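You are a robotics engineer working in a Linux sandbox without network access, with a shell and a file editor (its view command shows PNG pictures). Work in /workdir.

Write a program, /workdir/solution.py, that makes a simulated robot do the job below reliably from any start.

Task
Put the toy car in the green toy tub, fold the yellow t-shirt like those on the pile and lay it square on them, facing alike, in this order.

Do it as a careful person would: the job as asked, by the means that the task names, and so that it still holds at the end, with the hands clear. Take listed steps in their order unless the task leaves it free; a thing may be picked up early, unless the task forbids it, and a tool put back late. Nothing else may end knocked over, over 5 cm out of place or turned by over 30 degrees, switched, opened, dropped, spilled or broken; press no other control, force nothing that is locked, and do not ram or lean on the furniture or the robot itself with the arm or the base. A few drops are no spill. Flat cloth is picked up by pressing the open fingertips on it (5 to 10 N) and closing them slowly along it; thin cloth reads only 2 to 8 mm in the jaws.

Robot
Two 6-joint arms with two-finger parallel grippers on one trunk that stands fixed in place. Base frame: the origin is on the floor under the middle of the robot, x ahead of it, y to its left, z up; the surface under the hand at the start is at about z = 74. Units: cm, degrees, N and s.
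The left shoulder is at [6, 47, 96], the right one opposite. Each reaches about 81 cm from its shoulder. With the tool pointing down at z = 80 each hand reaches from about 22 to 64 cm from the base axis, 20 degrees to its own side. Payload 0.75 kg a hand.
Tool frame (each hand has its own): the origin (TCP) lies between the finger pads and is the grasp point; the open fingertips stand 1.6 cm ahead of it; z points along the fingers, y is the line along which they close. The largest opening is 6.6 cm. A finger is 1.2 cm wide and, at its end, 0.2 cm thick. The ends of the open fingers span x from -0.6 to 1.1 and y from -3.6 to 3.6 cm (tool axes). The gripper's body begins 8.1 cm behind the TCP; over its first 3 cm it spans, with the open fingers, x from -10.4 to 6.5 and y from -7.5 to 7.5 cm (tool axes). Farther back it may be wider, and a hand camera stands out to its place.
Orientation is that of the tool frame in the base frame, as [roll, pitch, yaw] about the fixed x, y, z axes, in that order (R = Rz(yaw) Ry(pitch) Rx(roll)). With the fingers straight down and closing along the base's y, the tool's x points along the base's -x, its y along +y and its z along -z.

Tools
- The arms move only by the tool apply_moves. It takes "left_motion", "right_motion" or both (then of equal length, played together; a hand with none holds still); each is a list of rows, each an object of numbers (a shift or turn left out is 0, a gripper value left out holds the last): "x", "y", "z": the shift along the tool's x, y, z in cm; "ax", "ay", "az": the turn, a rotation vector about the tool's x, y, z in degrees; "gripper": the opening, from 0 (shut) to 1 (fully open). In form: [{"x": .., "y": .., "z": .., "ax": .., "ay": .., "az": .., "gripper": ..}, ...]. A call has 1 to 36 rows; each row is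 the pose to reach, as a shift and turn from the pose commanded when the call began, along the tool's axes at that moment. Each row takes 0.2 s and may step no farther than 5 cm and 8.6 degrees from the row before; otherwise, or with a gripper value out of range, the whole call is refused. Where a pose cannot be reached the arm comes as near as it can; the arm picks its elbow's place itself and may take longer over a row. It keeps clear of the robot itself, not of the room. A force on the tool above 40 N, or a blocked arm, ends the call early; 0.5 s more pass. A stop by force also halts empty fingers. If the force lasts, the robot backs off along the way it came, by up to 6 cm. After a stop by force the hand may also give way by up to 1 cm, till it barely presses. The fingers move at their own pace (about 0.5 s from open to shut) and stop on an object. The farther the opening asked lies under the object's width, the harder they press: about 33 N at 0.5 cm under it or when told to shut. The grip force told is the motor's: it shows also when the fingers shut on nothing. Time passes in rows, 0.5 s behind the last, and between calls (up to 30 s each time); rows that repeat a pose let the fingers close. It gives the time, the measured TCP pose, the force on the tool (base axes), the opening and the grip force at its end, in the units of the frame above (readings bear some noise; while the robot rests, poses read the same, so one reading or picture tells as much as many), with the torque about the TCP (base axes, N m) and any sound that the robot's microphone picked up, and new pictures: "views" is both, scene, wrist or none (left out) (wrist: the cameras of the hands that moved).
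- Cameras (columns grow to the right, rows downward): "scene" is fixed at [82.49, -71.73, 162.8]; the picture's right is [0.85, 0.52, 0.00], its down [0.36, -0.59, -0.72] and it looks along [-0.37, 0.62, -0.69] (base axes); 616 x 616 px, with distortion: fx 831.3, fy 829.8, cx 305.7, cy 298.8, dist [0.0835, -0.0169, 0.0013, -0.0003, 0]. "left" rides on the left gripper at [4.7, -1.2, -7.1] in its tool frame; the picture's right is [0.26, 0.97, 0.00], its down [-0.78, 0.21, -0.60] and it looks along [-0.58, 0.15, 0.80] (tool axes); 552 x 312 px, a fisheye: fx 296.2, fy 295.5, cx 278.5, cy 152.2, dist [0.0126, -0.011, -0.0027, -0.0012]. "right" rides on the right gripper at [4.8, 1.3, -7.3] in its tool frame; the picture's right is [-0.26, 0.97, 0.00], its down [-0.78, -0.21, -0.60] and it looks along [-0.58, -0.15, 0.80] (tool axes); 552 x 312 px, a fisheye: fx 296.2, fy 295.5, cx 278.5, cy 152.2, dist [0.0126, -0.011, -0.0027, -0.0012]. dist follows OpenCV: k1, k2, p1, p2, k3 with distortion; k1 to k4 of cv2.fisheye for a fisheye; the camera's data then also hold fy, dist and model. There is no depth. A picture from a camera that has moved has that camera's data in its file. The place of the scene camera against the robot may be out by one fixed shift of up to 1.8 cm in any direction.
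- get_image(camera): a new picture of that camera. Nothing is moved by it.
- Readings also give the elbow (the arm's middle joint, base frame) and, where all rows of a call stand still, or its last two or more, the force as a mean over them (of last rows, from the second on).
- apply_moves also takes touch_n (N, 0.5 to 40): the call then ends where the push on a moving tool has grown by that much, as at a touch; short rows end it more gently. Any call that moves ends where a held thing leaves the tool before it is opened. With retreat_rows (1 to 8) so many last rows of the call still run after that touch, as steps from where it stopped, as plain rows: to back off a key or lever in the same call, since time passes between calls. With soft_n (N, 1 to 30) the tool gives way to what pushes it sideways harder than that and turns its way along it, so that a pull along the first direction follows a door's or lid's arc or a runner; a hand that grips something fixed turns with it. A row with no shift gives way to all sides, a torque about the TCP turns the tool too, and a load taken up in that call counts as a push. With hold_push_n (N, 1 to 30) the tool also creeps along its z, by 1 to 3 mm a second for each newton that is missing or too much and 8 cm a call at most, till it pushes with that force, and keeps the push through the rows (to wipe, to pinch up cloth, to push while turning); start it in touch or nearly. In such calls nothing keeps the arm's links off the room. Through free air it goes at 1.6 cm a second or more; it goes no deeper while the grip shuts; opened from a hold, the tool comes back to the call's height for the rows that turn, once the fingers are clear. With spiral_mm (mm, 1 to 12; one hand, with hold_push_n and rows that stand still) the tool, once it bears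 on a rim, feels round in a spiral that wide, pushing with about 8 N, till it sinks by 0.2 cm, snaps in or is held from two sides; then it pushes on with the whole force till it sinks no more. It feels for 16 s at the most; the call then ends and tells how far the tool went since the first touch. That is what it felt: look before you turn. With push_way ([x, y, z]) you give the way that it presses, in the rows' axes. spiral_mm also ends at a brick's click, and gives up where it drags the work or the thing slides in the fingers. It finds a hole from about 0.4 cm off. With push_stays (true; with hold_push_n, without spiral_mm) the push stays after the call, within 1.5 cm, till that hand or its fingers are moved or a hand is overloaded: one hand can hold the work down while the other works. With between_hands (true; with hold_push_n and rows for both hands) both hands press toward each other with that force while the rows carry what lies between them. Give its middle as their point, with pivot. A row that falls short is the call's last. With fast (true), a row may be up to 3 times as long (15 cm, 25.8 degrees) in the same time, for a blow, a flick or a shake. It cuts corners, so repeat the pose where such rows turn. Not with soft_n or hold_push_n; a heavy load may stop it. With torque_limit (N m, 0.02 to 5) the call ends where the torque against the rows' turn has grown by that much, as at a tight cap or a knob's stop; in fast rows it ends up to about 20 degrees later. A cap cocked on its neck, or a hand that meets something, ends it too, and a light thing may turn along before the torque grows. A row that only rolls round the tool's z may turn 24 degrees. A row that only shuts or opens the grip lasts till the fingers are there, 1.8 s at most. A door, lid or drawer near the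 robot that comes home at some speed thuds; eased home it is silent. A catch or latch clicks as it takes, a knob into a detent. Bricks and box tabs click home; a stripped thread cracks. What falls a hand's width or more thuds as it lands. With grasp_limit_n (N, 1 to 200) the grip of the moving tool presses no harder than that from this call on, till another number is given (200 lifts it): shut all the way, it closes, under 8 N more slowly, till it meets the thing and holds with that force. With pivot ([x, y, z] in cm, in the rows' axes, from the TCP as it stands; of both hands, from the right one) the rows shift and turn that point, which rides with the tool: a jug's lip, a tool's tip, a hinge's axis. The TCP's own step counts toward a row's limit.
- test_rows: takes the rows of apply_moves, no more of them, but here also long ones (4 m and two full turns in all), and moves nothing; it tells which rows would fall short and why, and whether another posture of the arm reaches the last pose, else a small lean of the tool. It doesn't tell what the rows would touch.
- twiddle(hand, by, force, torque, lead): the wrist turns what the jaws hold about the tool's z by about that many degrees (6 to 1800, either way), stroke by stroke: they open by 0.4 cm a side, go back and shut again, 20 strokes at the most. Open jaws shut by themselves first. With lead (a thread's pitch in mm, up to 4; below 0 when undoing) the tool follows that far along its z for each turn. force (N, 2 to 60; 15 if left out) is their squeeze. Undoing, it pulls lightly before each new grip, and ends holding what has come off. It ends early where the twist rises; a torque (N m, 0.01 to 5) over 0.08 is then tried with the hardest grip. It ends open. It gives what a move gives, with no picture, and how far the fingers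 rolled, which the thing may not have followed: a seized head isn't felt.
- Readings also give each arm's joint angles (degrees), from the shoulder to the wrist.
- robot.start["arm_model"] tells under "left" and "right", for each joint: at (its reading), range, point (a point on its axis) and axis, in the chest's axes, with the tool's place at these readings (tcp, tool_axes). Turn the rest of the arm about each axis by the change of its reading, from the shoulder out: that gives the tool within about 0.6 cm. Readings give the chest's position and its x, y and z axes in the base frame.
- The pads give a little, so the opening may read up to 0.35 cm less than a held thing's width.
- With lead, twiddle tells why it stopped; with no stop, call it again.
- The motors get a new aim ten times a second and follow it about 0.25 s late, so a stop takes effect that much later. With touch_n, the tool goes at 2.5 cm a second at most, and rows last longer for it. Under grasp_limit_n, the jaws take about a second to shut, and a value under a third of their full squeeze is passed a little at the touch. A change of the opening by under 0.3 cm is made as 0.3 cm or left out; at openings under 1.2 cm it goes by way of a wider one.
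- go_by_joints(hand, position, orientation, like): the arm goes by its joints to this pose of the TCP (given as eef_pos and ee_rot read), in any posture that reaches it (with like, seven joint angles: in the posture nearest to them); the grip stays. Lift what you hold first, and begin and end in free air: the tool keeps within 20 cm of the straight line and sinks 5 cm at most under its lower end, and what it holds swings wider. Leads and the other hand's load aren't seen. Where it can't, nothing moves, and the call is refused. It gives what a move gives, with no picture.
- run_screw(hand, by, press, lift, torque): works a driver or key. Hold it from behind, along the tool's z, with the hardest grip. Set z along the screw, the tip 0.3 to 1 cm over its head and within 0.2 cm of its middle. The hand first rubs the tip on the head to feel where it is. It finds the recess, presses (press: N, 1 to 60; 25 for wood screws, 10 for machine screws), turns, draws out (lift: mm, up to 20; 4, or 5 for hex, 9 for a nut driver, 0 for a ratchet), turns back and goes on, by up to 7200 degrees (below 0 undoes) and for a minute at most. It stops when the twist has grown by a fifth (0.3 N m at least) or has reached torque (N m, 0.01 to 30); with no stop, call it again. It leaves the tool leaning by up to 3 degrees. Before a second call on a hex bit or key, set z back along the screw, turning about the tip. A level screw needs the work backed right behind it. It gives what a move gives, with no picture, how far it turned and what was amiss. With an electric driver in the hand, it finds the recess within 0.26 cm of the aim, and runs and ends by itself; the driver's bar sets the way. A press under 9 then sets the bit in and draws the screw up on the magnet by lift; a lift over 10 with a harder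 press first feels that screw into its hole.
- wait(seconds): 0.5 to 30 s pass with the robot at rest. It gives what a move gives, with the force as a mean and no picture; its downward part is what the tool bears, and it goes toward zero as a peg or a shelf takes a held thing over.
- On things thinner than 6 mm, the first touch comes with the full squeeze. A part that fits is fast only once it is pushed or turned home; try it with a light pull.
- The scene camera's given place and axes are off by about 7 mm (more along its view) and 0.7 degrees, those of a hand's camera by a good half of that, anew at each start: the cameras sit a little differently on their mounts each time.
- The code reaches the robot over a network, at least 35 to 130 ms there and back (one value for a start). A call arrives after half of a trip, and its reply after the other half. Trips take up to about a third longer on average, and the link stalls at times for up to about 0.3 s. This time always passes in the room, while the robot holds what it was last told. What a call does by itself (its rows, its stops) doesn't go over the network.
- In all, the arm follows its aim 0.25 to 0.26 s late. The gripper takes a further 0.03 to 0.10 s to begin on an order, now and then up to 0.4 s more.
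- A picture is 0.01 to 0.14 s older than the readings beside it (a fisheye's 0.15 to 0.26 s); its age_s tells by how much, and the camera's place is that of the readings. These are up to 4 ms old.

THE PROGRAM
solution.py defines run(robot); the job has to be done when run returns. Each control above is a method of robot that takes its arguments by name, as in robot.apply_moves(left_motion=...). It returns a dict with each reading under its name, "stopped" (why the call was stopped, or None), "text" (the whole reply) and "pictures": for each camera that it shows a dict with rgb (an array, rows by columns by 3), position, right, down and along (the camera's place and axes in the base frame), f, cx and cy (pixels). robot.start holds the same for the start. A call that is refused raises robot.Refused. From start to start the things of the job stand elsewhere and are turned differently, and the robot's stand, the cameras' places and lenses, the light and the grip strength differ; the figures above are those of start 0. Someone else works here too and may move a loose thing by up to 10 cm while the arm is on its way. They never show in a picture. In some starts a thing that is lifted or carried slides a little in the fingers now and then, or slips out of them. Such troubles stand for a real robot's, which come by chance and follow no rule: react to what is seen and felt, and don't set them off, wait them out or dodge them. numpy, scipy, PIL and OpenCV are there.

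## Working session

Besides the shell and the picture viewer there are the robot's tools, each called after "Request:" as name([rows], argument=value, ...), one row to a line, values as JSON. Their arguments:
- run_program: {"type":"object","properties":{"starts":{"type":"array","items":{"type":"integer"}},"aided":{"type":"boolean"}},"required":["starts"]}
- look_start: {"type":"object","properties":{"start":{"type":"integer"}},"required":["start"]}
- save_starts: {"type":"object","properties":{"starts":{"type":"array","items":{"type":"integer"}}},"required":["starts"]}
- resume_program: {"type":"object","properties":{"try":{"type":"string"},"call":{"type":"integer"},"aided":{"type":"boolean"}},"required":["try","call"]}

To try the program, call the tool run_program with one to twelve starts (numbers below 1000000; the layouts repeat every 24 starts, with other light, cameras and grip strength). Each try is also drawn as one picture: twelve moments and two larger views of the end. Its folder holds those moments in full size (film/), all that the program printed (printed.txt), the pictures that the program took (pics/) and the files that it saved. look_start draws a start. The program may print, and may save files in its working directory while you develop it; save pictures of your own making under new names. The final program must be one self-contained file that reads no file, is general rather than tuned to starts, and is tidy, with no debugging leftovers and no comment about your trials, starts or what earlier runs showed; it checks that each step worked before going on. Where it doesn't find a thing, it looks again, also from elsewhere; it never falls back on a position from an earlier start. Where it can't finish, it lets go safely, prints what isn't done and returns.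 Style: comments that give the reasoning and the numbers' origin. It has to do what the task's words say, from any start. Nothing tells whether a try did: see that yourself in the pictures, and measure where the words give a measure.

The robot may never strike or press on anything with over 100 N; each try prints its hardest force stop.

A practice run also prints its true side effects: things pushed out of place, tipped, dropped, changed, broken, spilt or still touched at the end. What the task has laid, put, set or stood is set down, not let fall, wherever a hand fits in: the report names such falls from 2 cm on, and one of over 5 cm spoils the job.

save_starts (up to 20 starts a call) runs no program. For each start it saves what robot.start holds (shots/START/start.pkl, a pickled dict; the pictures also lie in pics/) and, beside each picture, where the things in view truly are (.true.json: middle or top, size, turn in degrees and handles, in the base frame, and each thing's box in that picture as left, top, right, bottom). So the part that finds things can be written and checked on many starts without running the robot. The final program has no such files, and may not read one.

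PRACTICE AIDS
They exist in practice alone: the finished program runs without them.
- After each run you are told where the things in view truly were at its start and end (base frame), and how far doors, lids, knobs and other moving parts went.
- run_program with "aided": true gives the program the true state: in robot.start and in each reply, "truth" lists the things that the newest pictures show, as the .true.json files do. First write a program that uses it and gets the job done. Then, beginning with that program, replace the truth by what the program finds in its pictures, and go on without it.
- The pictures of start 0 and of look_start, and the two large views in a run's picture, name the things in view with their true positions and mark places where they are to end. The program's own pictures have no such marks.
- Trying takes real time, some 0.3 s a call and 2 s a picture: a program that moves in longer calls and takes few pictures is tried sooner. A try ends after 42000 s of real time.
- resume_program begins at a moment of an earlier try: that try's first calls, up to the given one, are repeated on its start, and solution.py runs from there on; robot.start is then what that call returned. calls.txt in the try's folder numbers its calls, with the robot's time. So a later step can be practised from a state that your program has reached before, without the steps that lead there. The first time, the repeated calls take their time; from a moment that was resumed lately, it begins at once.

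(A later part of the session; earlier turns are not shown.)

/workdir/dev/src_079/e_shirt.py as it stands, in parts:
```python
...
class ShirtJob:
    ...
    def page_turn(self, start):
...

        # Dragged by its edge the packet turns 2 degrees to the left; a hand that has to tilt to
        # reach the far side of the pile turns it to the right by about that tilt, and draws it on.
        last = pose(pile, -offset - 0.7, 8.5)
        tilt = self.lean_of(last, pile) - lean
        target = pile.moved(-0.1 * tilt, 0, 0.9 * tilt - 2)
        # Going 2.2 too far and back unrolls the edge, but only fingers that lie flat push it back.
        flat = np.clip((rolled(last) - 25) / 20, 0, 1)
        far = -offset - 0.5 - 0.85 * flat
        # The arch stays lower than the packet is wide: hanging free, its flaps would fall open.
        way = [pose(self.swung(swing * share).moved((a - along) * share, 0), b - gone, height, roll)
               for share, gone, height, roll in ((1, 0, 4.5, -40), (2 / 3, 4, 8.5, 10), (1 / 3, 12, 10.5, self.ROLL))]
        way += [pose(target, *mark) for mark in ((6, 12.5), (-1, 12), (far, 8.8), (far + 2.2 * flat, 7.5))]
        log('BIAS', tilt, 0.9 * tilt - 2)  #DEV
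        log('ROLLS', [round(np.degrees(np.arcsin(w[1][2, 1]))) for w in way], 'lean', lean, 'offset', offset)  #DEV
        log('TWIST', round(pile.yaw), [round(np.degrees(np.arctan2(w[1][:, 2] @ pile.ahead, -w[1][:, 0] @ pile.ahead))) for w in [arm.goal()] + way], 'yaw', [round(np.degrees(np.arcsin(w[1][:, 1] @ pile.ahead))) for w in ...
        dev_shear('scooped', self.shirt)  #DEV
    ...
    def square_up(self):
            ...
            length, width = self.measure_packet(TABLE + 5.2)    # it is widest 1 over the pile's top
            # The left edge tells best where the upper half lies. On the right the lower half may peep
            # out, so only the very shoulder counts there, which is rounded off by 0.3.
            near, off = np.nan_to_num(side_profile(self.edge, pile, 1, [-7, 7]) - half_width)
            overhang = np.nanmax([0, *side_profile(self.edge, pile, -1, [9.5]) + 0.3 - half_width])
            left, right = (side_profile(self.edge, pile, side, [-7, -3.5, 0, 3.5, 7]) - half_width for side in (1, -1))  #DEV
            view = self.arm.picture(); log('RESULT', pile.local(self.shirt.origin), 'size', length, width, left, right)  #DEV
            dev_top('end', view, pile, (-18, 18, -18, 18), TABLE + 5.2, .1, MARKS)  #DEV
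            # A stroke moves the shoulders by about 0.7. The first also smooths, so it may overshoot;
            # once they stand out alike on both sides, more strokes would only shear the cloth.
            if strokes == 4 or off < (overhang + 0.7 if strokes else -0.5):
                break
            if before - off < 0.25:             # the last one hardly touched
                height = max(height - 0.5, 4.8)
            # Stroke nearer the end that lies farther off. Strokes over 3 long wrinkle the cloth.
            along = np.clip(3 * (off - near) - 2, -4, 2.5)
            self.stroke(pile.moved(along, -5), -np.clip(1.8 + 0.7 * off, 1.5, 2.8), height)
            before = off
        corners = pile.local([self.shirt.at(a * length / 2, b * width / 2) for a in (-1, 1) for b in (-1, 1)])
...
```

View /workdir/dev/s.jpg

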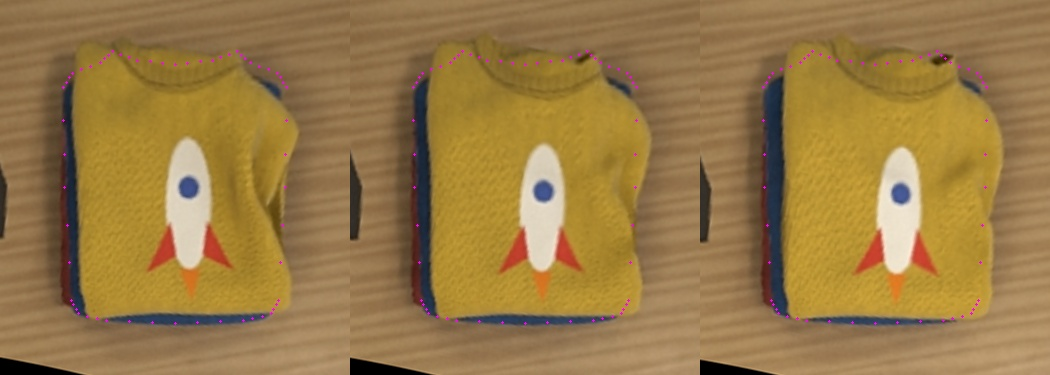

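```bash
cd /workdir; python3 - <<'E'
p='dev/src/e_shirt.py'; s=open(p).read()
old="""            # A stroke moves the shoulders by about 0.7. The first also smooths, so it may overshoot;
            # once they stand out alike on both sides, more strokes would only shear the cloth.
"""
new="""            # A stroke moves the shoulders by about 0.7. The first smooths out the dent, so it is made
            # if that leaves them within the task's 2.5. Once they stand out alike on both sides,
            # more strokes would only shear the cloth.
"""
assert old in s; s=s.replace(old,new)
old="if strokes else -0.5):"; assert old in s; s=s.replace(old,"if strokes else 0.7 - 2.5):")
old="far = -offset - 0.5 - 0.85 * flat"; assert old in s; s=s.replace(old,"far = -offset - 0.3 - 0.85 * flat")
open(p,'w').write(s)
E
python3 dev/build.py final; diff solution.py dev/final_079.py; mkdir -p /tmp/fk; L="0 6 17" dev/fk.sh 2>&1 | tail -12; awk 'length>120' solution.py | wc -l
```

```text
1214c1214
<         far = -offset - 0.3 - 0.85 * flat
---
>         far = -offset - 0.5 - 0.85 * flat
1240,1243c1240,1242
<             # A stroke moves the shoulders by about 0.7. The first smooths out the dent, so it is made
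<             # if that leaves them within the task's 2.5. Once they stand out alike on both sides,
<             # more strokes would only shear the cloth.
<             if strokes == 4 or off < (overhang + 0.7 if strokes else 0.7 - 2.5):
---
>             # A stroke moves the shoulders by about 0.7. The first also smooths, so it may overshoot;
>             # once they stand out alike on both sides, more strokes would only shear the cloth.
>             if strokes == 4 or off < (overhang + 0.7 if strokes else -0.5):
The shirt is folded to 21.7 x 18.0 cm and lies within 0.1 cm of the pile's edges. 0 t 240 stage 6  
The shirt is folded to 21.6 x 18.0 cm and lies within 0.1 cm of the pile's edges. 6 t 257 stage 6  
The shirt is folded to 21.6 x 18.0 cm and lies within 0.2 cm of the pile's edges. 17 t 255 stage 6  
0
```

```bash
cd /workdir; sed -n 1,420p solution.py
```

```text
"""Put the toy car in the tub, fold the yellow t-shirt and lay it on the pile.

The left hand moves the car. The right hand does all the cloth work, since it alone
reaches both the shirt and the pile. The shirt lies face down, so its sides and then
its hem are folded onto its back, and the packet is turned over on its way to the pile.
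Lengths are in cm and angles in degrees.
"""
import cv2
import numpy as np
from scipy.optimize import least_squares
from scipy.spatial.transform import Rotation
from scipy.stats import theilslopes

UP = np.array([0.0, 0.0, 1.0])
TABLE = 74.0        # height of the work top, from the robot's description
TIP = 1.6           # the fingertips stand this far ahead of the TCP
JAWS = 6.6          # the largest opening
# The front of the gripper's body and the ends of the open fingers, in tool axes from the fingertips.
BODY = np.array([(x, y, -8.1 - TIP) for x in (-10.4, -2, 6.5) for y in (-7.5, 7.5)])
HAND = np.vstack([BODY, [(0, -3.6, 0), (0, 3.6, 0)]])
STAND = 18.2, 87.0  # the robot keeps its hands out of the space behind this x and under this z


class Unfinished(Exception):
    """A step could not be done; the message tells why."""


# ---------------------------------------------------------------- geometry

def unit(vector):
    vector = np.asarray(vector, float)
    return vector / np.linalg.norm(vector)


def wrap(angle, period=360.0):
    return (angle + period / 2) % period - period / 2


def heading(yaw):
    return np.array([np.cos(np.radians(yaw)), np.sin(np.radians(yaw)), 0.0])


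def azimuth(vector):
    return np.degrees(np.arctan2(vector[1], vector[0]))


def turned(rotvec):
    return Rotation.from_rotvec(rotvec).as_matrix()


def spin(axis, angle):
    return turned(unit(axis) * np.radians(angle))


def tool(yaw, lean=0.0, roll=0.0):
    """Tool axes with the fingers down and the jaws closing across the azimuth `yaw`.

    `lean` points the fingers toward that azimuth, `roll` toward its left.
    """
    return spin(UP, yaw) @ spin([1, 0, 0], roll) @ spin([0, -1, 0], lean) @ np.diag([-1.0, 1.0, -1.0])


class Frame:
    """A flat frame on the table: `a` runs along the azimuth `yaw`, `b` to its left."""

    def __init__(self, origin, yaw):
        self.origin = np.array(origin[:2], float)
        self.yaw = wrap(yaw)
        self.ahead, self.left = heading(yaw), heading(yaw + 90)
        self.axes = np.array([self.ahead[:2], self.left[:2]])

    def at(self, a, b, z=TABLE):
        return np.append(self.origin + np.array([a, b]) @ self.axes, z)

    def local(self, points):
        return (np.asarray(points)[..., :2] - self.origin) @ self.axes.T

    def moved(self, a, b, turn=0.0):
        return Frame(self.at(a, b), self.yaw + turn)


def mirrored(half):
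    """The closed outline, counter-clockwise, whose left half (b >= 0) is given from near to far."""
    half = np.array(half, float)
    return np.vstack([half * [1, -1], half[::-1]])


def segments(chain):
    """Starts, spans and outward normals of the pieces of a counter-clockwise chain of points."""
    starts, spans = chain[:-1], np.diff(chain, axis=0)
    real = np.linalg.norm(spans, axis=1) > 1e-6
    starts, spans = starts[real], spans[real]
    return starts, spans, spans[:, ::-1] * [1, -1] / np.linalg.norm(spans, axis=1)[:, None]


def nearest_pieces(chain, points, normals):
    """For each edge point: distance to the nearest piece that faces its way, that piece's
    normal, and the offset along this normal."""
    starts, spans, outward = segments(chain)
    offsets = points[:, None] - starts
    share = np.clip((offsets * spans).sum(2) / (spans ** 2).sum(1), 0, 1)
    distance = np.linalg.norm(offsets - share[..., None] * spans, axis=2)
    distance[normals @ outward.T < 0.7] += 100.0        # over 45 degrees apart: another edge
    rows, piece = np.arange(len(points)), distance.argmin(1)
    return distance[rows, piece], outward[piece], (offsets[rows, piece] * outward[piece]).sum(1)


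def register(chain, edge, frame, gate=5.0):
    """Shift and turn `frame` until `chain` lies on the seen edge.

    Returns the frame and the share of the chain's length that has seen edge on it.
    """
    points, normals = edge
    if len(points) < 10:
        return frame, 0.0
    middle = chain.mean(0)
    for reach in np.geomspace(gate, 0.8, 12):           # narrow the gate as the fit settles
        local = frame.local(points)
        distance, outward, offset = nearest_pieces(chain, local, normals @ frame.axes.T)
        weight = (distance < reach) / (1 + (2 * offset / reach) ** 2)
        lever = local - middle
        slopes = np.c_[outward, lever[:, 0] * outward[:, 1] - lever[:, 1] * outward[:, 0]]
        damping = np.diag([2.0, 2.0, 100.0])            # what no edge shows stays as it was
        a, b, turn = np.linalg.solve(slopes.T * weight @ slopes + damping, slopes.T @ (weight * offset))
        frame = frame.moved(*(middle + [a, b]), np.degrees(turn)).moved(*-middle)
    starts, spans, _ = segments(chain)
    marks = np.vstack([start + span * np.arange(0, 1, 0.5 / np.linalg.norm(span))[:, None]
                       for start, span in zip(starts, spans)])
    gaps = np.linalg.norm(marks[:, None] - frame.local(points), axis=2).min(1)
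    return frame, float((gaps < 0.8).mean())


# ---------------------------------------------------------------- arms

class Arm:
    """One arm. Poses are (fingertip point, tool axes) as they truly are in the room.

    The readings come from the motors and are some degrees off. `fault` holds the offsets of
    the six joints, the hand camera's shift and turn on its mount, and a shift of the whole
    arm; `calibrate` finds them, and every pose is converted with them.
    """

    # How large these faults are expected to be. The wrist's are the "2 to 6 degrees" of the
    # robot's description; the others keep the fingertips within its "some millimetres".
    spread = np.array([0.7, 0.7, 1.0, 2.5, 3.0, 3.0] + [0.3] * 3 + [0.4] * 3 + [0.35, 0.35, 0.7])

    def __init__(self, robot, side):
        self.robot, self.side, self.reply = robot, side, robot.start
        model = robot.start["arm_model"][side]
        joints = np.array(model["point"], float)
        self.shoulder = joints[1] + robot.start["chest position"]
        self.upper = np.linalg.norm(joints[3] - joints[1])
        self.fore = np.linalg.norm(joints[5] - joints[3])
        self.hand = np.linalg.norm(model["tcp"] - joints[5]) + TIP
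        self.fault = np.zeros(15)
        self.aim = self.reading()       # rows count from the commanded pose, so keep track of it
        self.grip = 1.0
        self.obstacles = {}             # the frames of things to keep clear of, by their kind
        tip, axes = self.aim
        self.lens = axes.T @ (robot.start["pictures"][side]["position"] - tip)
        # The joints' offsets leave the fingertips about right in the middle of the work space.
        middle = np.array([45.0, self.shoulder[1] / 2, 85.0])
        _, hinges, pivots = self.posture(middle, tool(0))
        self.neutral = np.cross(hinges, middle - pivots).T

    # -- kinematics

    def posture(self, tip, axes):
        """(span to the wrist, forearm roll, wrist pitch, hand roll), joint axes, points on them."""
        wrist = tip - self.hand * axes[:, 2]
        out = wrist - self.shoulder
        span = np.linalg.norm(out)
        level = unit(out * [1, 1, 0])
        across = np.cross(UP, level)
        cosine = (self.upper ** 2 + span ** 2 - self.fore ** 2) / (2 * self.upper * span)
        rise = np.arcsin(out[2] / span) + np.arccos(np.clip(cosine, -1, 1))
        elbow = self.shoulder + self.upper * (np.cos(rise) * level + np.sin(rise) * UP)
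        fore, fingers = unit(wrist - elbow), axes[:, 2]
        hinge = unit(np.cross(fore, fingers) + 1e-9 * across)
        angles = np.degrees([np.arctan2(np.cross(across, hinge) @ fore, across @ hinge),
                             np.arccos(np.clip(fore @ fingers, -1, 1)),
                             np.arctan2(np.cross(hinge, axes[:, 1]) @ fingers, hinge @ axes[:, 1])])
        return ((span, *angles), np.array([UP, across, across, fore, hinge, fingers]),
                np.array([self.shoulder, self.shoulder, elbow, wrist, wrist, wrist]))

    def gain(self, pose, camera=None):
        """The matrix from `fault` to the shift and turn of the fingertips, or of the camera."""
        _, hinges, pivots = self.posture(*pose)
        point = pose[0] if camera is None else camera
        gain = np.zeros((6, 15))
        gain[:3, :6] = np.radians(np.cross(hinges, point - pivots).T - self.neutral)
        gain[3:, :6] = np.radians(hinges.T)
        gain[:3, 12:] = np.eye(3)
        if camera is not None:
            gain[:3, 6:9], gain[3:, 9:12] = pose[1], np.radians(pose[1])
        return gain

    def convert(self, pose, sign):
        """From a pose as read to the true one (sign 1), or back (sign -1)."""
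        error = sign * self.gain(pose) @ self.fault
        return pose[0] + error[:3], turned(error[3:]) @ pose[1]

    def reaches(self, tip, axes, span=58.0):
        """Whether the pose is well inside the joints' ranges. The arm is 60.6 long to the
        wrist; near that stretch it sags, and its reckoned force nears the 40 N stop."""
        (length, fore_roll, pitch, hand_roll), _, _ = self.posture(*self.convert((tip, axes), -1))
        hand = tip + HAND @ axes.T
        on_stand = np.any((hand[:, 0] < STAND[0]) & (hand[:, 2] < STAND[1]))
        return (14 < length < span and 12 < pitch < 118 and abs(fore_roll) < 140 and abs(hand_roll) < 165
                and not on_stand and (tip + BODY @ axes.T)[:, 2].min() > TABLE + 0.2)

    def bumps(self, tip, axes):
        """Whether the gripper's body comes within 4 cm of an obstacle's sides and 1 cm of its top."""
        body = tip + BODY @ axes.T
        return any(np.any(np.all(np.abs(frame.local(body)) < [kind.length / 2 + 4, kind.width / 2 + 4], axis=1)
                          & (body[:, 2] < kind.height + 1.5))
                   for kind, frame in self.obstacles.items())

    def tilted(self, tip, axes, span=58.0):
        """The least lean from or toward the shoulder that brings the pose in reach, and that pose."""
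        across = heading(azimuth(tip - self.shoulder) - 90)
        for lean in sorted(range(-44, 90, 2), key=abs):
            if self.reaches(tip, spin(across, lean) @ axes, span):
                return abs(lean), (tip, spin(across, lean) @ axes)
        return np.inf, None

    def stance(self, tip, yaw, roll=0.0, lean=0.0, most=46):
        """The pose at `tip`, tilted no more than the reach asks. The hand gives up its roll
        rather than tilt by more than `most` degrees, or bump into something."""
        options = []
        for share in np.linspace(1, 0, 11 if roll else 2):
            cost, pose = self.tilted(tip, tool(yaw, lean, roll * share), 58.5 - 0.5 * share)
            options.append((cost + 100 * bool(pose and self.bumps(*pose)), pose))
            if options[-1][0] <= most:
                break
        pose = min(options, key=lambda option: option[0])[1]
        if pose is None:
            raise Unfinished("the %s hand doesn't reach %s" % (self.side, np.round(tip)))
        return pose

    def level_stance(self, tip, yaw, roll=0.0):
        """As `stance`, with both fingertips at one height; if need be the jaws give up some of
        their yaw for it. Beyond 45 degrees of lean the gripper's body would near the table."""
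        radial = wrap(azimuth(tip - self.shoulder) - yaw, 180)
        for share in np.linspace(0, 1, 5):
            for lean in sorted(range(-44, 45, 2), key=abs):
                axes = tool(yaw + share * radial, lean, roll)
                if self.reaches(tip, axes, 58 + share):
                    return tip, axes
        raise Unfinished("the %s hand doesn't reach %s" % (self.side, np.round(tip)))

    # -- readings

    def reading(self):
        axes = Rotation.from_euler("xyz", self.reply[self.side + "_ee_rot"], degrees=True).as_matrix()
        return np.array(self.reply[self.side + "_eef_pos"], float) + TIP * axes[:, 2], axes

    def pose(self):
        return self.convert(self.reading(), 1)

    def goal(self):
        return self.convert(self.aim, 1)

    def opening(self):
        return self.reply[self.side + "_opening"]

    def squeeze(self):
        return self.reply[self.side + "_grasp_force"]

    # -- moves

    def send(self, poses, **options):
        """One call through poses given as read. Returns whether it ran to its end."""
        tip, axes = self.aim
        rows = []
        for point, turn in poses:
            shift = axes.T @ (point - tip) - TIP * (axes.T @ turn[:, 2] - UP)
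            rotvec = np.degrees(Rotation.from_matrix(axes.T @ turn).as_rotvec())
            values = [*shift, *rotvec, self.grip]
            rows.append(dict(zip(("x", "y", "z", "ax", "ay", "az", "gripper"), map(float, values))))
        self.reply = self.robot.apply_moves(**{self.side + "_motion": rows}, **options)
        self.aim = poses[-1]
        if self.reply["stopped"] or "out of reach" in self.reply["text"]:
            self.aim = self.reading()
            return False
        if "hold_push_n" in options:    # the aim has crept to about 0.8 under the hand
            self.aim = np.append(self.aim[0][:2], self.reading()[0][2] - 0.8), self.aim[1]
        return True

    def move(self, *poses, opening=None, step=4.0, turn=7.0, rest=0, **options):
        """Go through the poses on straight lines, by `step` cm and `turn` degrees a row at most."""
        if opening is not None:
            self.grip = min(1.0, opening / JAWS)
        rows, (tip, axes) = [], self.aim
        for pose in poses:
            to_tip, to_axes = self.convert(pose, -1)
            rotvec = Rotation.from_matrix(axes.T @ to_axes).as_rotvec()
            count = int(np.ceil(max(np.linalg.norm(to_tip - tip) / step,
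                                    np.degrees(np.linalg.norm(rotvec)) / turn, 1e-6)))
            rows += [(tip + (to_tip - tip) * k, axes @ turned(rotvec * k))
                     for k in np.arange(1, count + 1) / count]
            tip, axes = to_tip, to_axes
        rows += [(tip, axes)] * rest
        return all(self.send(rows[i:i + 36], **options) for i in range(0, len(rows), 36))

    def stay(self, rows, opening=None, **options):
        return self.move(opening=opening, rest=rows, **options)

    def pushing(self, force):
        """The options for a push straight down."""
        return dict(hold_push_n=force, push_way=[float(v) for v in self.aim[1].T @ -UP])

    def shortfall(self, tip):
        """What friction and sag have left between the fingertips and `tip`."""
        return tip - self.pose()[0]

    def travel(self, pose, opening=None):
        """Go to a pose through free air: first up, then over, then down."""
        clear = TABLE + 10.0            # over the tub, the pile and the robot's own stand
        for _ in range(3):              # friction alone can set off a force stop
            start, way = self.goal(), []
            if np.linalg.norm((pose[0] - start[0])[:2]) > 3 or np.trace(pose[1].T @ start[1]) < 2.5:
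                first, last = (self.raised(end, max(clear, end[0][2])) for end in (start, pose))
                way = [first] * int(start[0][2] < clear - 1) + [self.midway(first, last), last]
            if self.move(*way, pose, opening=opening, rest=1):
                return
        raise Unfinished("the %s arm is blocked: %s" % (self.side, self.reply["stopped"]))

    def midway(self, first, last):
        """The pose between two, with the hand's roll halfway: its joint can't pass 180 degrees."""
        tip, fingers = (first[0] + last[0]) / 2, unit(first[1][:, 2] + last[1][:, 2])
        axes = Rotation.align_vectors([fingers, first[1][:, 1]], [UP, [0, 1, 0]], [1e4, 1])[0].as_matrix()
        rolls = [self.posture(*pose)[0][3] for pose in (first, last, (tip, axes))]
        return tip, axes @ spin(UP, (rolls[0] + rolls[1]) / 2 - rolls[2])

    def raised(self, pose, height):
        """The pose lifted to `height`, and drawn toward the shoulder if that keeps it in reach."""
        tip = np.append(pose[0][:2], height)
        inward = unit((self.shoulder - tip) * [1, 1, 0])
        back = next((d for d in range(10) if self.reaches(tip + d * inward, pose[1], 58.5)), 0)
        return tip + back * inward, pose[1]

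    # -- looking

    def viewpoint(self, target, yaw, distance, slant=0.0):
        """The pose that shows `target` between the open fingertips, from about `distance` away and
        `slant` degrees off the vertical, or as near to that as the arm reaches. None if there is none."""
        sight = unit(-self.lens)
        offset = np.degrees(np.arctan2(-sight[0], sight[2]))
        wishes = sorted((nearer + 0.4 * abs(more) + 0.1 * abs(swing), nearer, more, swing)
                        for nearer in np.arange(0, distance / 3, 2)
                        for more in range(-20, 45, 4) for swing in (0, -25, 25))
        for _, nearer, more, swing in wishes:
            axes = tool(yaw + swing, slant + more - offset)
            tip = target - axes @ sight * (distance - nearer - np.linalg.norm(self.lens))
            if tip[0] > min(STAND[0] + 4, target[0] - 1) and self.reaches(tip, axes, 57.0):
                return tip, axes
        return None

    def look(self, target, yaw, distance, slant=0.0):
        """A picture from that viewpoint."""
        pose = self.viewpoint(target, yaw, distance, slant)
        if pose is None:
            raise Unfinished("the %s hand can't look at %s" % (self.side, np.round(target)))
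        self.travel(pose, opening=JAWS)
        # A push leaves the commanded height uncertain; here it is seen free of load.
        self.aim = self.aim[0] + 0.5 * UP * (self.reading()[0] - self.aim[0]), self.aim[1]
        return self.picture()

    def picture(self):
        reply = self.robot.get_image(camera=self.side)
        return self.view(reply)

    def view(self, reply):
        picture = reply["pictures"][self.side]
        return View(picture, self, self.gain(self.reading(), np.array(picture["position"])))

    def park(self):
        """Set down what the jaws may still hold, and go out of the way."""
        if self.grip == 0:
            tip, axes = self.goal()
            self.move((np.append(tip[:2], TABLE + 1.5), axes), step=0.5, touch_n=12)
            self.stay(3, opening=self.opening() + 2)
        self.travel(self.stance(np.array([32.0, 0.8 * self.shoulder[1], TABLE + 24]), 0), opening=JAWS)


class SceneCamera:
    """The fixed camera; `fault` is its shift (up to 1.8 + 0.7 cm) and turn (0.7 degrees)."""

    spread = np.array([1.3] * 3 + [0.6] * 3)

    def __init__(self, robot):
        self.robot, self.fault = robot, np.zeros(6)

    def picture(self):
        reply = self.robot.get_image(camera="scene")
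        return self.view(reply)

    def view(self, reply):
        return View(reply["pictures"]["scene"], self, np.diag([1.0] * 3 + [np.radians(1)] * 3))


# ---------------------------------------------------------------- seeing

class View:
    """A picture with its camera, placed by what its owner's `fault` is at the time of use."""

    def __init__(self, picture, owner, gain):
        self.owner, self.gain = owner, gain
        self.told = (np.array(picture["position"], float),
                     np.array([picture[name] for name in ("right", "down", "along")], float))
        self.focal = picture["f"]
        self.matrix = np.array([[picture["f"], 0, picture["cx"]], [0, picture["fy"], picture["cy"]], [0, 0, 1.0]])
        self.dist = np.array(picture["dist"], float)
        self.fisheye = picture["model"] == "fisheye"
        self.sort_colours(picture["rgb"])

    def sort_colours(self, rgb):
        """Sort the pixels by colour ratios, which shadows leave alone. In logarithms,
        green / blue is about 0.4 on wood and 1.0 on the shirt, red / green 0.25 on both,
```

```bash
cd /workdir; sed -n 590,1000p solution.py
```

```text
    return frame.moved(*guess[:3]), [float(np.median(np.abs(misfit))) for misfit in misfits(guess)]


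# ---------------------------------------------------------------- the things

class Kind:
    """A thing that is found by its colour: the height at which its silhouette is widest, the
    silhouette's size from above, and the widest gap that a highlight or a part leaves in it."""

    def __init__(self, name, colour, height, length, width, gap=1.2):
        self.name, self.colour, self.gap = name, colour, gap
        self.height, self.length, self.width = height, length, width

    def spots(self, views, arm, slack):
        """The frames of the patches whose size is right within `slack`, the best first. Patches
        over 78 cm from the shoulder are out of the arm's reach, so they are other things."""
        patches = whole_table(views, self.colour, self.height, 0.2).patches(self.gap)
        found = [(abs(length - self.length) + abs(width - self.width), frame)
                 for frame, length, width, area in patches
                 if area > 0.4 * length * width and np.linalg.norm(frame.origin - arm.shoulder[:2]) < 78]
        return [frame for misfit, frame in sorted(found, key=lambda pair: pair[0]) if misfit < slack]

    def locate(self, arm, views, distance):
        """Find the thing roughly in the views or by searching, then measure it from above."""
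        size = self.length + self.width
        guesses = self.spots(views, arm, 0.55 * size)       # a slanted or partial view distorts it
        for target in [guess.origin for guess in guesses[:3]] + search_places(arm):
            for _ in range(3):
                point = np.append(target, self.height)
                outward = azimuth(point - arm.shoulder)
                if arm.viewpoint(point, outward, distance) is None:
                    break
                view = arm.look(point, outward, distance)
                frames = self.spots([view], arm, 0.7 * size)
                if not frames:
                    break
                centred, target = np.linalg.norm(frames[0].origin - target) < 3, frames[0].origin
                if centred and self.spots([view], arm, 0.22 * size):
                    return frames[0], view
        raise Unfinished("the %s was not found" % self.name)


def search_places(arm):
    """Spots that together show all of the table that the arm reaches."""
    side = np.sign(arm.shoulder[1])
    return [np.array([x, side * y]) for y in (15, 35, 55, 75, -5) for x in (35, 55)]


# Sizes as measured on the things. Of the car only the red body counts, not the wheels of 2.6.
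CAR = Kind("toy car", "red", TABLE + 2.7, 8.8, 3.2, gap=2.6)
TUB = Kind("green tub", "green", TABLE + 4.3, 15.0, 10.0)
PILE = Kind("pile of shirts", "blue", TABLE + 3.7, 22.9, 18.9)


# ---------------------------------------------------------------- the car

class CarJob:
    """Puts the car in the tub."""

    HOLD = 1.3      # fingertips over the car's foot: the pads then lie on its sides, between the wheels
    FLOOR = 0.4     # thickness of the tub's floor

    def __init__(self, arm, scene):
        self.arm, self.scene = arm, scene

    def run(self):
        """Look, and act on what is seen, until the car is seen in the tub. Returns the tub's frame."""
        # The body, 2.6 wide, gives the surest grip. By its wheels, or fallen over, the car is up
        # to 3.9 wide, which only just leaves the jaws room to open in the tub.
        widest = 3.1
        for shift in (0, 0.5, -0.5, 0, 0.8, -0.8, 0, 0):    # along the car, should a finger meet a wheel
            before = self.scene.picture()
            tub, view = TUB.locate(self.arm, [before], 30)
            if self.holds_car(tub, view):
                return tub
            car, seen = CAR.locate(self.arm, [view, before], 22)
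            pick, place = self.plan(car.moved(shift, 0), tub)
            pose = self.hover(pick, 6.0)
            # Someone may have moved the car meanwhile: most of it has to show between the fingers.
            if self.redness(self.arm.picture(), car) > 0.6 * self.redness(seen, car):
                if self.pick_up(pose, widest):
                    self.deliver(pick, place, before)
                widest = 3.95
        raise Unfinished("the car could not be put in the tub")

    def holds_car(self, tub, view):
        """Whether the car lies in the tub: to lie on its floor, it can be off its middle by
        3 cm along it and 2.5 cm across."""
        return any(np.all(np.abs(tub.local(car.origin)) < [3.2, 2.8])
                   for car in CAR.spots([view], self.arm, 5.0))

    def redness(self, view, car):
        """The share of the car's middle that shows red: all of it from above or below, and half
        of it from the side, where the wheels and the window are."""
        votes = Plan([view], "red", CAR.height, car, (3.5, 1.0), 0.2).votes
        return (votes > 0).sum() / max(1, np.count_nonzero(votes))

    def plan(self, car, tub):
        """Poses for taking the car and for setting it down along the tub.

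        A lean along the car, kept in both, adds reach and leaves the car level. Any other tilt
        tips the car in the jaws, so it counts five times as much.
        """
        def best(tip, yaws, lean):
            options = [(self.arm.tilted(tip, tool(yaw, lean), 58.5), cost) for yaw, cost in yaws]
            return min(((5 * tilt + cost, pose) for (tilt, pose), cost in options), key=lambda o: o[0])

        car_yaws = [(car.yaw + flip, 0) for flip in (0, 180)]
        tub_yaws = [(tub.yaw + flip + skew, abs(skew)) for flip in (0, 180) for skew in (0, -12, 12)]
        plans = []
        for lean in range(-32, 33, 8):
            pick = best(car.at(0, 0, TABLE + self.HOLD), car_yaws, lean)
            place = best(tub.at(0, 0, TABLE + self.HOLD + self.FLOOR), tub_yaws, lean)
            plans.append((pick[0] + place[0] + abs(lean), pick[1], place[1]))
        cost, pick, place = min(plans, key=lambda plan: plan[0])
        if cost > 200:
            raise Unfinished("the car or the tub is out of the left hand's reach")
        return pick, place

    def hover(self, pose, height):
        """Stop over the pose; returns the pose, corrected for what the hand is off sideways."""
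        above = self.arm.raised(pose, pose[0][2] + height)
        self.arm.travel(above)
        return pose[0] + self.arm.shortfall(above[0]) * [0.7, 0.7, 0], pose[1]

    def descend(self, pose):
        """Go down gently. Returns whether the hand got there, or as near as a car allows that
        has slid in the jaws; on the tub's rim it would stop 4 cm short."""
        for _ in range(12):         # friction can feign a touch, but not an upward force over 6 N
            free = self.arm.move(pose, step=0.5, touch_n=12)
            left = self.arm.pose()[0][2] - pose[0][2]
            if free or left < 0.5 or self.arm.reply["left_force"][2] > 6:
                break
        if free and left > 0.3:     # friction holds the hand back on its way down
            self.arm.move((self.arm.goal()[0] - min(left, 1.5) * UP, pose[1]), step=0.3)
        return left < 2.5

    def withdraw(self):
        self.arm.move(self.arm.raised(self.arm.goal(), TABLE + 11), step=2.5)

    def pick_up(self, pose, widest):
        """Returns whether the car hangs in the jaws, in a grip no wider than `widest`."""
        if self.descend(pose):
            self.arm.stay(4, opening=0, grasp_limit_n=30)
            if self.arm.opening() > widest:
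                self.arm.stay(3, opening=JAWS)
        self.withdraw()
        return self.arm.grip == 0 and self.arm.opening() > 1.5

    def deliver(self, pick, place, before):
        """Set the car down in the tub, or where it stood if the tub is no longer there."""
        pose = self.hover(place, 7.0)
        if self.arm.opening() < 1.5:        # it has slipped out; the next look finds it
            return
        if self.scene.picture().shows_moved("green", before) or not self.descend(pose):
            self.withdraw()
            self.descend(self.hover(pick, 7.0))
        # From an opening of 4.4 on, the fingers would jam between the tub's walls.
        self.arm.stay(3, opening=min(self.arm.opening() + 1.25, 4.3))
        self.withdraw()


# ---------------------------------------------------------------- the shirt

CLOTH = TABLE + 0.25        # top of the flat shirt
PLY = 0.08                  # what one ply adds to the opening of the shut jaws
# The flat shirt's outline as measured on it: `a` from the middle of the hem, `b` across.
SHIRT = mirrored([(0, 0), (0, 16.62), (26.4, 16.6), (24.9, 20.5), (34.3, 26.4), (39.85, 16.7),
                  (44.3, 6.3), (45.1, 5.45), (43.8, 2.9), (43.55, 0)])
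SLEEVES = {-1: SHIRT[2:6], 1: SHIRT[14:18]}     # by side: -1 is right, 1 is left
COLLAR = SHIRT[6:14]
# The outline of a shirt of the pile, about its middle, with the collar at the far end.
FOLDED = mirrored([(-10.85, 0), (-10.65, 5.5), (-10.1, 7.7), (-9, 8.3), (0, 8.8), (8, 8.95), (9.15, 8.2),
                   (10, 6), (10.85, 5), (10.15, 3), (9.85, 0)])
STATIONS = np.arange(2.0, 41.0, 4.0)            # where along the shirt its side edges are measured


def side_profile(edge, frame, side, stations):
    """How far out the cloth reaches on that side at each station; nan where it isn't seen."""
    points, normals = frame.local(edge[0]), edge[1] @ frame.axes.T
    points = points[(side * normals[:, 1] > 0.4) & (np.abs(points[:, 1]) < 32)]
    groups = [side * points[np.abs(points[:, 0] - a) < 2, 1] for a in stations]
    return np.array([np.percentile(group, 75) if len(group) > 3 else np.nan for group in groups])


def end_of(edge, frame, way, across=(0, 7)):
    """Where the cloth ends toward `way` (1 far, -1 near) in a band of |b|; nan if it isn't seen."""
    points, normals = frame.local(edge[0]), edge[1] @ frame.axes.T
    band = (np.abs(points[:, 1]) >= across[0]) & (np.abs(points[:, 1]) <= across[1])
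    ends = points[(way * normals[:, 0] > 0.5) & band & (np.abs(points[:, 0] - 22) < 45), 0]
    return float(np.median(ends)) if len(ends) > 5 else np.nan


def centred(edge, frame, stations):
    """The frame moved onto the line midway between the two side edges."""
    for _ in range(2):
        middle = (side_profile(edge, frame, 1, stations) - side_profile(edge, frame, -1, stations)) / 2
        seen = np.isfinite(middle)
        if seen.sum() >= 3:
            slope, offset = theilslopes(middle[seen], stations[seen])[:2]
            frame = frame.moved(0, offset, np.degrees(np.arctan(slope)))
    return frame


def enclosing(points, yaw):
    """The smallest rectangle about the points that lies within 40 degrees of `yaw`: the frame
    at its middle, its length and its width."""
    def box(frame):
        low, high = np.percentile(frame.local(points), [0.5, 99.5], axis=0)     # without strays
        return frame.moved(*(low + high) / 2), *(high - low)

    return min((box(Frame([0, 0], yaw + turn)) for turn in np.arange(-40, 40, 0.5)), key=lambda b: b[1] * b[2])


def rolled(pose):
    """By how many degrees the line of the jaws is off the level."""
    return np.degrees(np.arcsin(pose[1][2, 1]))


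class ShirtJob:
    """Folds the shirt and lays it on the pile."""

    MARGIN = 0.8    # the outer fingertip stands this far inside the edge; both have to be on cloth
    REACH = 69.0    # how far from the shoulder the leaning hand can pinch on the table
    SPINE = 12.0    # the packet is turned over about a line this far left of the pile's middle:
                    # half a shirt's width, and 3 for it to rise to the pile's top
    GRIP = 11.6     # it is held this far from its near end, which is half its length
    ROLL = 55.0     # rolled any farther, the gripper's body would touch the table
    LEAN = 20.0     # leaning any farther while it rolls, the wrist would pass its stretched posture

    def __init__(self, arm, scene, shirt, views):
        self.arm, self.scene, self.shirt, self.views = arm, scene, shirt, views
        self.outline = SHIRT        # the part of the outline that still lies as it is known
        self.front = min(shirt.at(a, b)[0] for a, b in SHIRT)       # the table is known to reach this near
        self.pile = self.pile_view = self.right_fold = self.edge = None

    def fold(self):
        self.find_pile()
        self.fold_side(-1)
        self.draw_near()
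        self.fold_side(1)
        self.fold_hem()

    def lay(self):
        self.find_pile()
        self.put_on_pile()
        self.square_up()

    def distance(self, point):
        """How far from the shoulder the point lies, seen from above."""
        return np.linalg.norm((point - self.arm.shoulder)[:2])

    # -- looking

    def find_pile(self):
        """The pile's frame: at its middle, `a` toward the collar."""
        self.pile_view = self.scene.picture()
        frame, view = PILE.locate(self.arm, [self.pile_view, self.arm.picture()] + self.views, 44)
        edge = seen_edge([view], "blue", PILE.height)
        # The collar's end is hollow: its tips stand 0.8 beyond the back of the neck.
        hollow = [end_of(edge, frame, way, (3.5, 6)) - end_of(edge, frame, way, (0, 2.5)) for way in (1, -1)]
        self.pile = register(FOLDED, edge, frame.moved(0, 0, 0 if sum(hollow) > 0 else 180), 3.0)[0]
        self.arm.obstacles[PILE] = self.pile

    def look_at(self, a, b, distance=50.0):
        return self.arm.look(self.shirt.at(a, b), self.shirt.yaw, distance, 12)

    def track(self, *views):
        """Follow the shirt's sliding. Returns its seen edge."""
        edge = seen_edge(views, "yellow", CLOTH + 0.1)
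        fit = register(self.outline, edge, self.shirt)
        if fit[1] < 0.4:            # someone may have moved it, by up to 10 cm
            fit = max([fit] + [register(self.outline, edge, self.shirt.moved(*7 * heading(way)[:2]))
                               for way in range(0, 360, 45)], key=lambda fit: fit[1])
        self.shirt = fit[0]
        return edge

    # -- handling cloth

    def set_on(self, point, yaw, opening, force, roll=0.0):
        """Press the open fingertips on the cloth, the jaws closing across the azimuth `yaw`."""
        arm = self.arm
        tip, axes = arm.level_stance(point + 0.4 * UP, yaw, roll)
        arm.travel(arm.raised((tip, axes), tip[2] + 4), opening=opening)
        arm.move((tip + 0.3 * UP, axes), step=2, rest=1)
        aim = tip + 0.3 * UP + arm.shortfall(tip) * [1, 1, 0]
        # The push builds up with a time constant of about a second, and not while the jaws shut.
        arm.move((aim, axes), rest=9, **arm.pushing(force))

    def holds(self):
        """Empty jaws read 0, and each ply of cloth in them 0.08."""
        return self.arm.opening() > PLY

    def pinch(self, point, yaw, opening, plies=4, force=6, roll=0.0):
        """Pinch up a ridge; one of the shirt's back and front puts four plies in the jaws.
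        Returns where the fingertips stood, or None."""
        arm = self.arm
        self.set_on(point, yaw, opening, force, roll)
        if not arm.stay(6, opening=0, grasp_limit_n=30, **arm.pushing(force)):
            arm.stay(4)             # the rising ridge can be taken for a lost grip, which ends the call
        return self.lift(plies)

    def scoop_point(self, edge):
        """Where the jaws' middle is when the lower fingertip, 3.5 from it, is on the table 1.2
        outside the left edge that the frame `edge` lies on."""
        roll = np.radians(self.ROLL)
        return edge.at(0, 1.2 - 3.5 * np.cos(roll), TABLE + 3.5 * np.sin(roll))

    def scoop(self, edge, depth, plies):
        """Slide the lower finger `depth` under that edge and shut the jaws. Unlike a pinch, this
        hardly shifts the layers. Returns as `pinch`."""
        arm = self.arm
        self.set_on(self.scoop_point(edge), edge.yaw, JAWS, 3, -self.ROLL)
        # An aim 0.3 under the touch keeps the fingertip just on the table.
        tip, axes = np.append(arm.goal()[0][:2], arm.pose()[0][2] - 0.3), arm.goal()[1]
        lower = -np.sign(axes[2, 1]) * axes[:, 1]
        arm.move((tip, axes), step=0.4, rest=1)
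        tip = tip - (1.2 + depth) * edge.left
        for _ in range(7):          # a fingertip that bears on the table sticks: ease it off until it slides
            arm.move((tip, axes), step=0.7)
            if edge.local(arm.pose()[0] + 3.5 * lower)[1] < 1.0 - depth:
                break
            tip = tip + 0.3 * UP
        # The hand makes up for most of the lower finger's travel, lest that finger plough the cloth up.
        for opening in np.linspace(JAWS, 0, 7)[1:]:
            shift = 0.7 * (JAWS - opening) / 2 * lower + 0.1 * UP
            arm.move((tip + shift, axes), opening=opening, grasp_limit_n=30)
        arm.stay(3, opening=0, grasp_limit_n=30)
        return self.lift(plies)

    def lift(self, plies):
        """Lift the shut jaws a little, and let go again if they hold fewer than `plies`."""
        arm = self.arm
        tip, axes = arm.pose()[0], arm.goal()[1]
        arm.move((np.append(arm.goal()[0][:2], tip[2] + 1.5), axes), step=1)
        for _ in range(2):          # jaws that dragged on the table stop short of their 30 N: shut them anew
            if arm.squeeze() < (15 if plies < 7 else 10):       # a whole packet may fall apart meanwhile
                arm.stay(1, opening=0.55)
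                arm.stay(2, opening=0)
        if arm.opening() > (plies - 0.7) * PLY:
            return tip
        self.let_go(4.0)
        return None

    def lead(self, poses, step=2.0, turn=7.0):
        """Lead the held cloth through the poses. Returns whether it is still held."""
        for _ in range(3):
            if self.arm.move(*poses, step=step, turn=turn) or not self.holds():
                break
            here = self.arm.pose()[0]
            nearest = int(np.argmin([np.linalg.norm(tip - here) for tip, _ in poses]))
            poses = poses[min(nearest + 1, len(poses) - 1):]
        return self.holds()

    def let_go(self, opening=3.0):
        """Open, and draw the fingers off along their length."""
        arm = self.arm
        arm.stay(3, opening=opening)
        tip, axes = arm.goal()
        way = [arm.tilted(tip - back * axes[:, 2] + up * UP, axes, 58.5)[1] for back, up in ((4, 0), (4, 4))]
        arm.move(*[pose for pose in way if pose], step=2)

    def slide(self, wanted, touch, turn, force=4):
        """Press the open fingertips on the point `touch` (a, b, height) of the shirt and slide
        it along the table into the frame `wanted`. The jaws close across its azimuth plus `turn`."""
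        arm, frame = self.arm, self.shirt
        self.set_on(frame.at(*touch), frame.yaw + turn, JAWS, force)
        grip = frame.local(arm.pose()[0])
        slack = arm.goal()[0] - frame.at(*grip)
        shift, swing = wanted.origin - frame.origin, wrap(wanted.yaw - frame.yaw)
        frames = [Frame(frame.origin + shift * t, frame.yaw + swing * t) for t in np.linspace(0, 1, 5)[1:]]
        way = [arm.level_stance(place.at(*grip) + slack, place.yaw + turn) for place in frames]
        arm.move(*way, step=1.2, turn=3, rest=1, **arm.pushing(force))
        tip, axes = arm.goal()
        arm.move((tip + arm.shortfall(wanted.at(*grip)) * [1, 1, 0], axes), step=0.6, rest=1, **arm.pushing(force))
        arm.move(arm.raised((arm.pose()[0], axes), TABLE + 7), step=1.5)
        self.shirt = wanted

    def stroke(self, frame, way, height, opening=JAWS):
        """Draw the fingertips, side by side and `height` over the table, from the frame's origin
        to `way` on its left."""
        def pose(b, up):
            return self.arm.level_stance(frame.at(0, b, TABLE + height + up), frame.yaw + 90)

        self.arm.travel(pose(0, 4.5), opening=opening)
        self.arm.move(pose(0, 2), step=1.5, rest=1)
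        sag = np.clip(self.arm.shortfall(pose(0, 2)[0])[2], -0.3, 1.5)
        self.arm.move(pose(0, sag), step=1.0, rest=1)
        self.arm.move(pose(way, sag), step=0.8)
        self.arm.move(pose(way, 5.5), step=1.5)

    def turn_over(self, start, end, height, yaws, roll):
        """The poses of an arch from `start` to `end`. The hand rolls over with the flap, or the
        cloth beyond the pinch would stay doubled back; a higher arch would lift the crease."""
        return [self.arm.stance(start + (end - start) * t + UP * height * min(1, 1.15 * np.sin(np.pi * t)),
                                yaws[0] + (yaws[1] - yaws[0]) * t, roll * min(1, 1.3 * t))
                for t in np.linspace(0, 1, 13)[2:]]

    # -- folding

    def fold_side(self, side):
        """Turn the hem's corner over, then lead the sleeve across, which takes the side along.
        Each look shows which of the two still lies out."""
        corner_tries = sleeve_tries = 0
        for _ in range(9):
            views = [self.look_at(19, 4 if side < 0 else 0)]
            profile = side_profile(self.track(*views), self.shirt, side, STATIONS)
            if sleeve_tries and np.isnan(profile[6:]).sum() > 1:        # a finger hides the sleeve
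                views.append(self.look_at(32, side * 15, 38))
                profile = side_profile(self.track(*views), self.shirt, side, STATIONS)
            hem, sleeve = np.nanmax([0, *profile[:2]]), np.nanmax([0, *profile[6:]])
```

```bash
cd /workdir; cp solution.py dev/final_082.py; cp -r dev/src dev/src_082; grep -nE "open\(|DEV|truth|imwrite|pickle" solution.py
```

```text
(no output)
```

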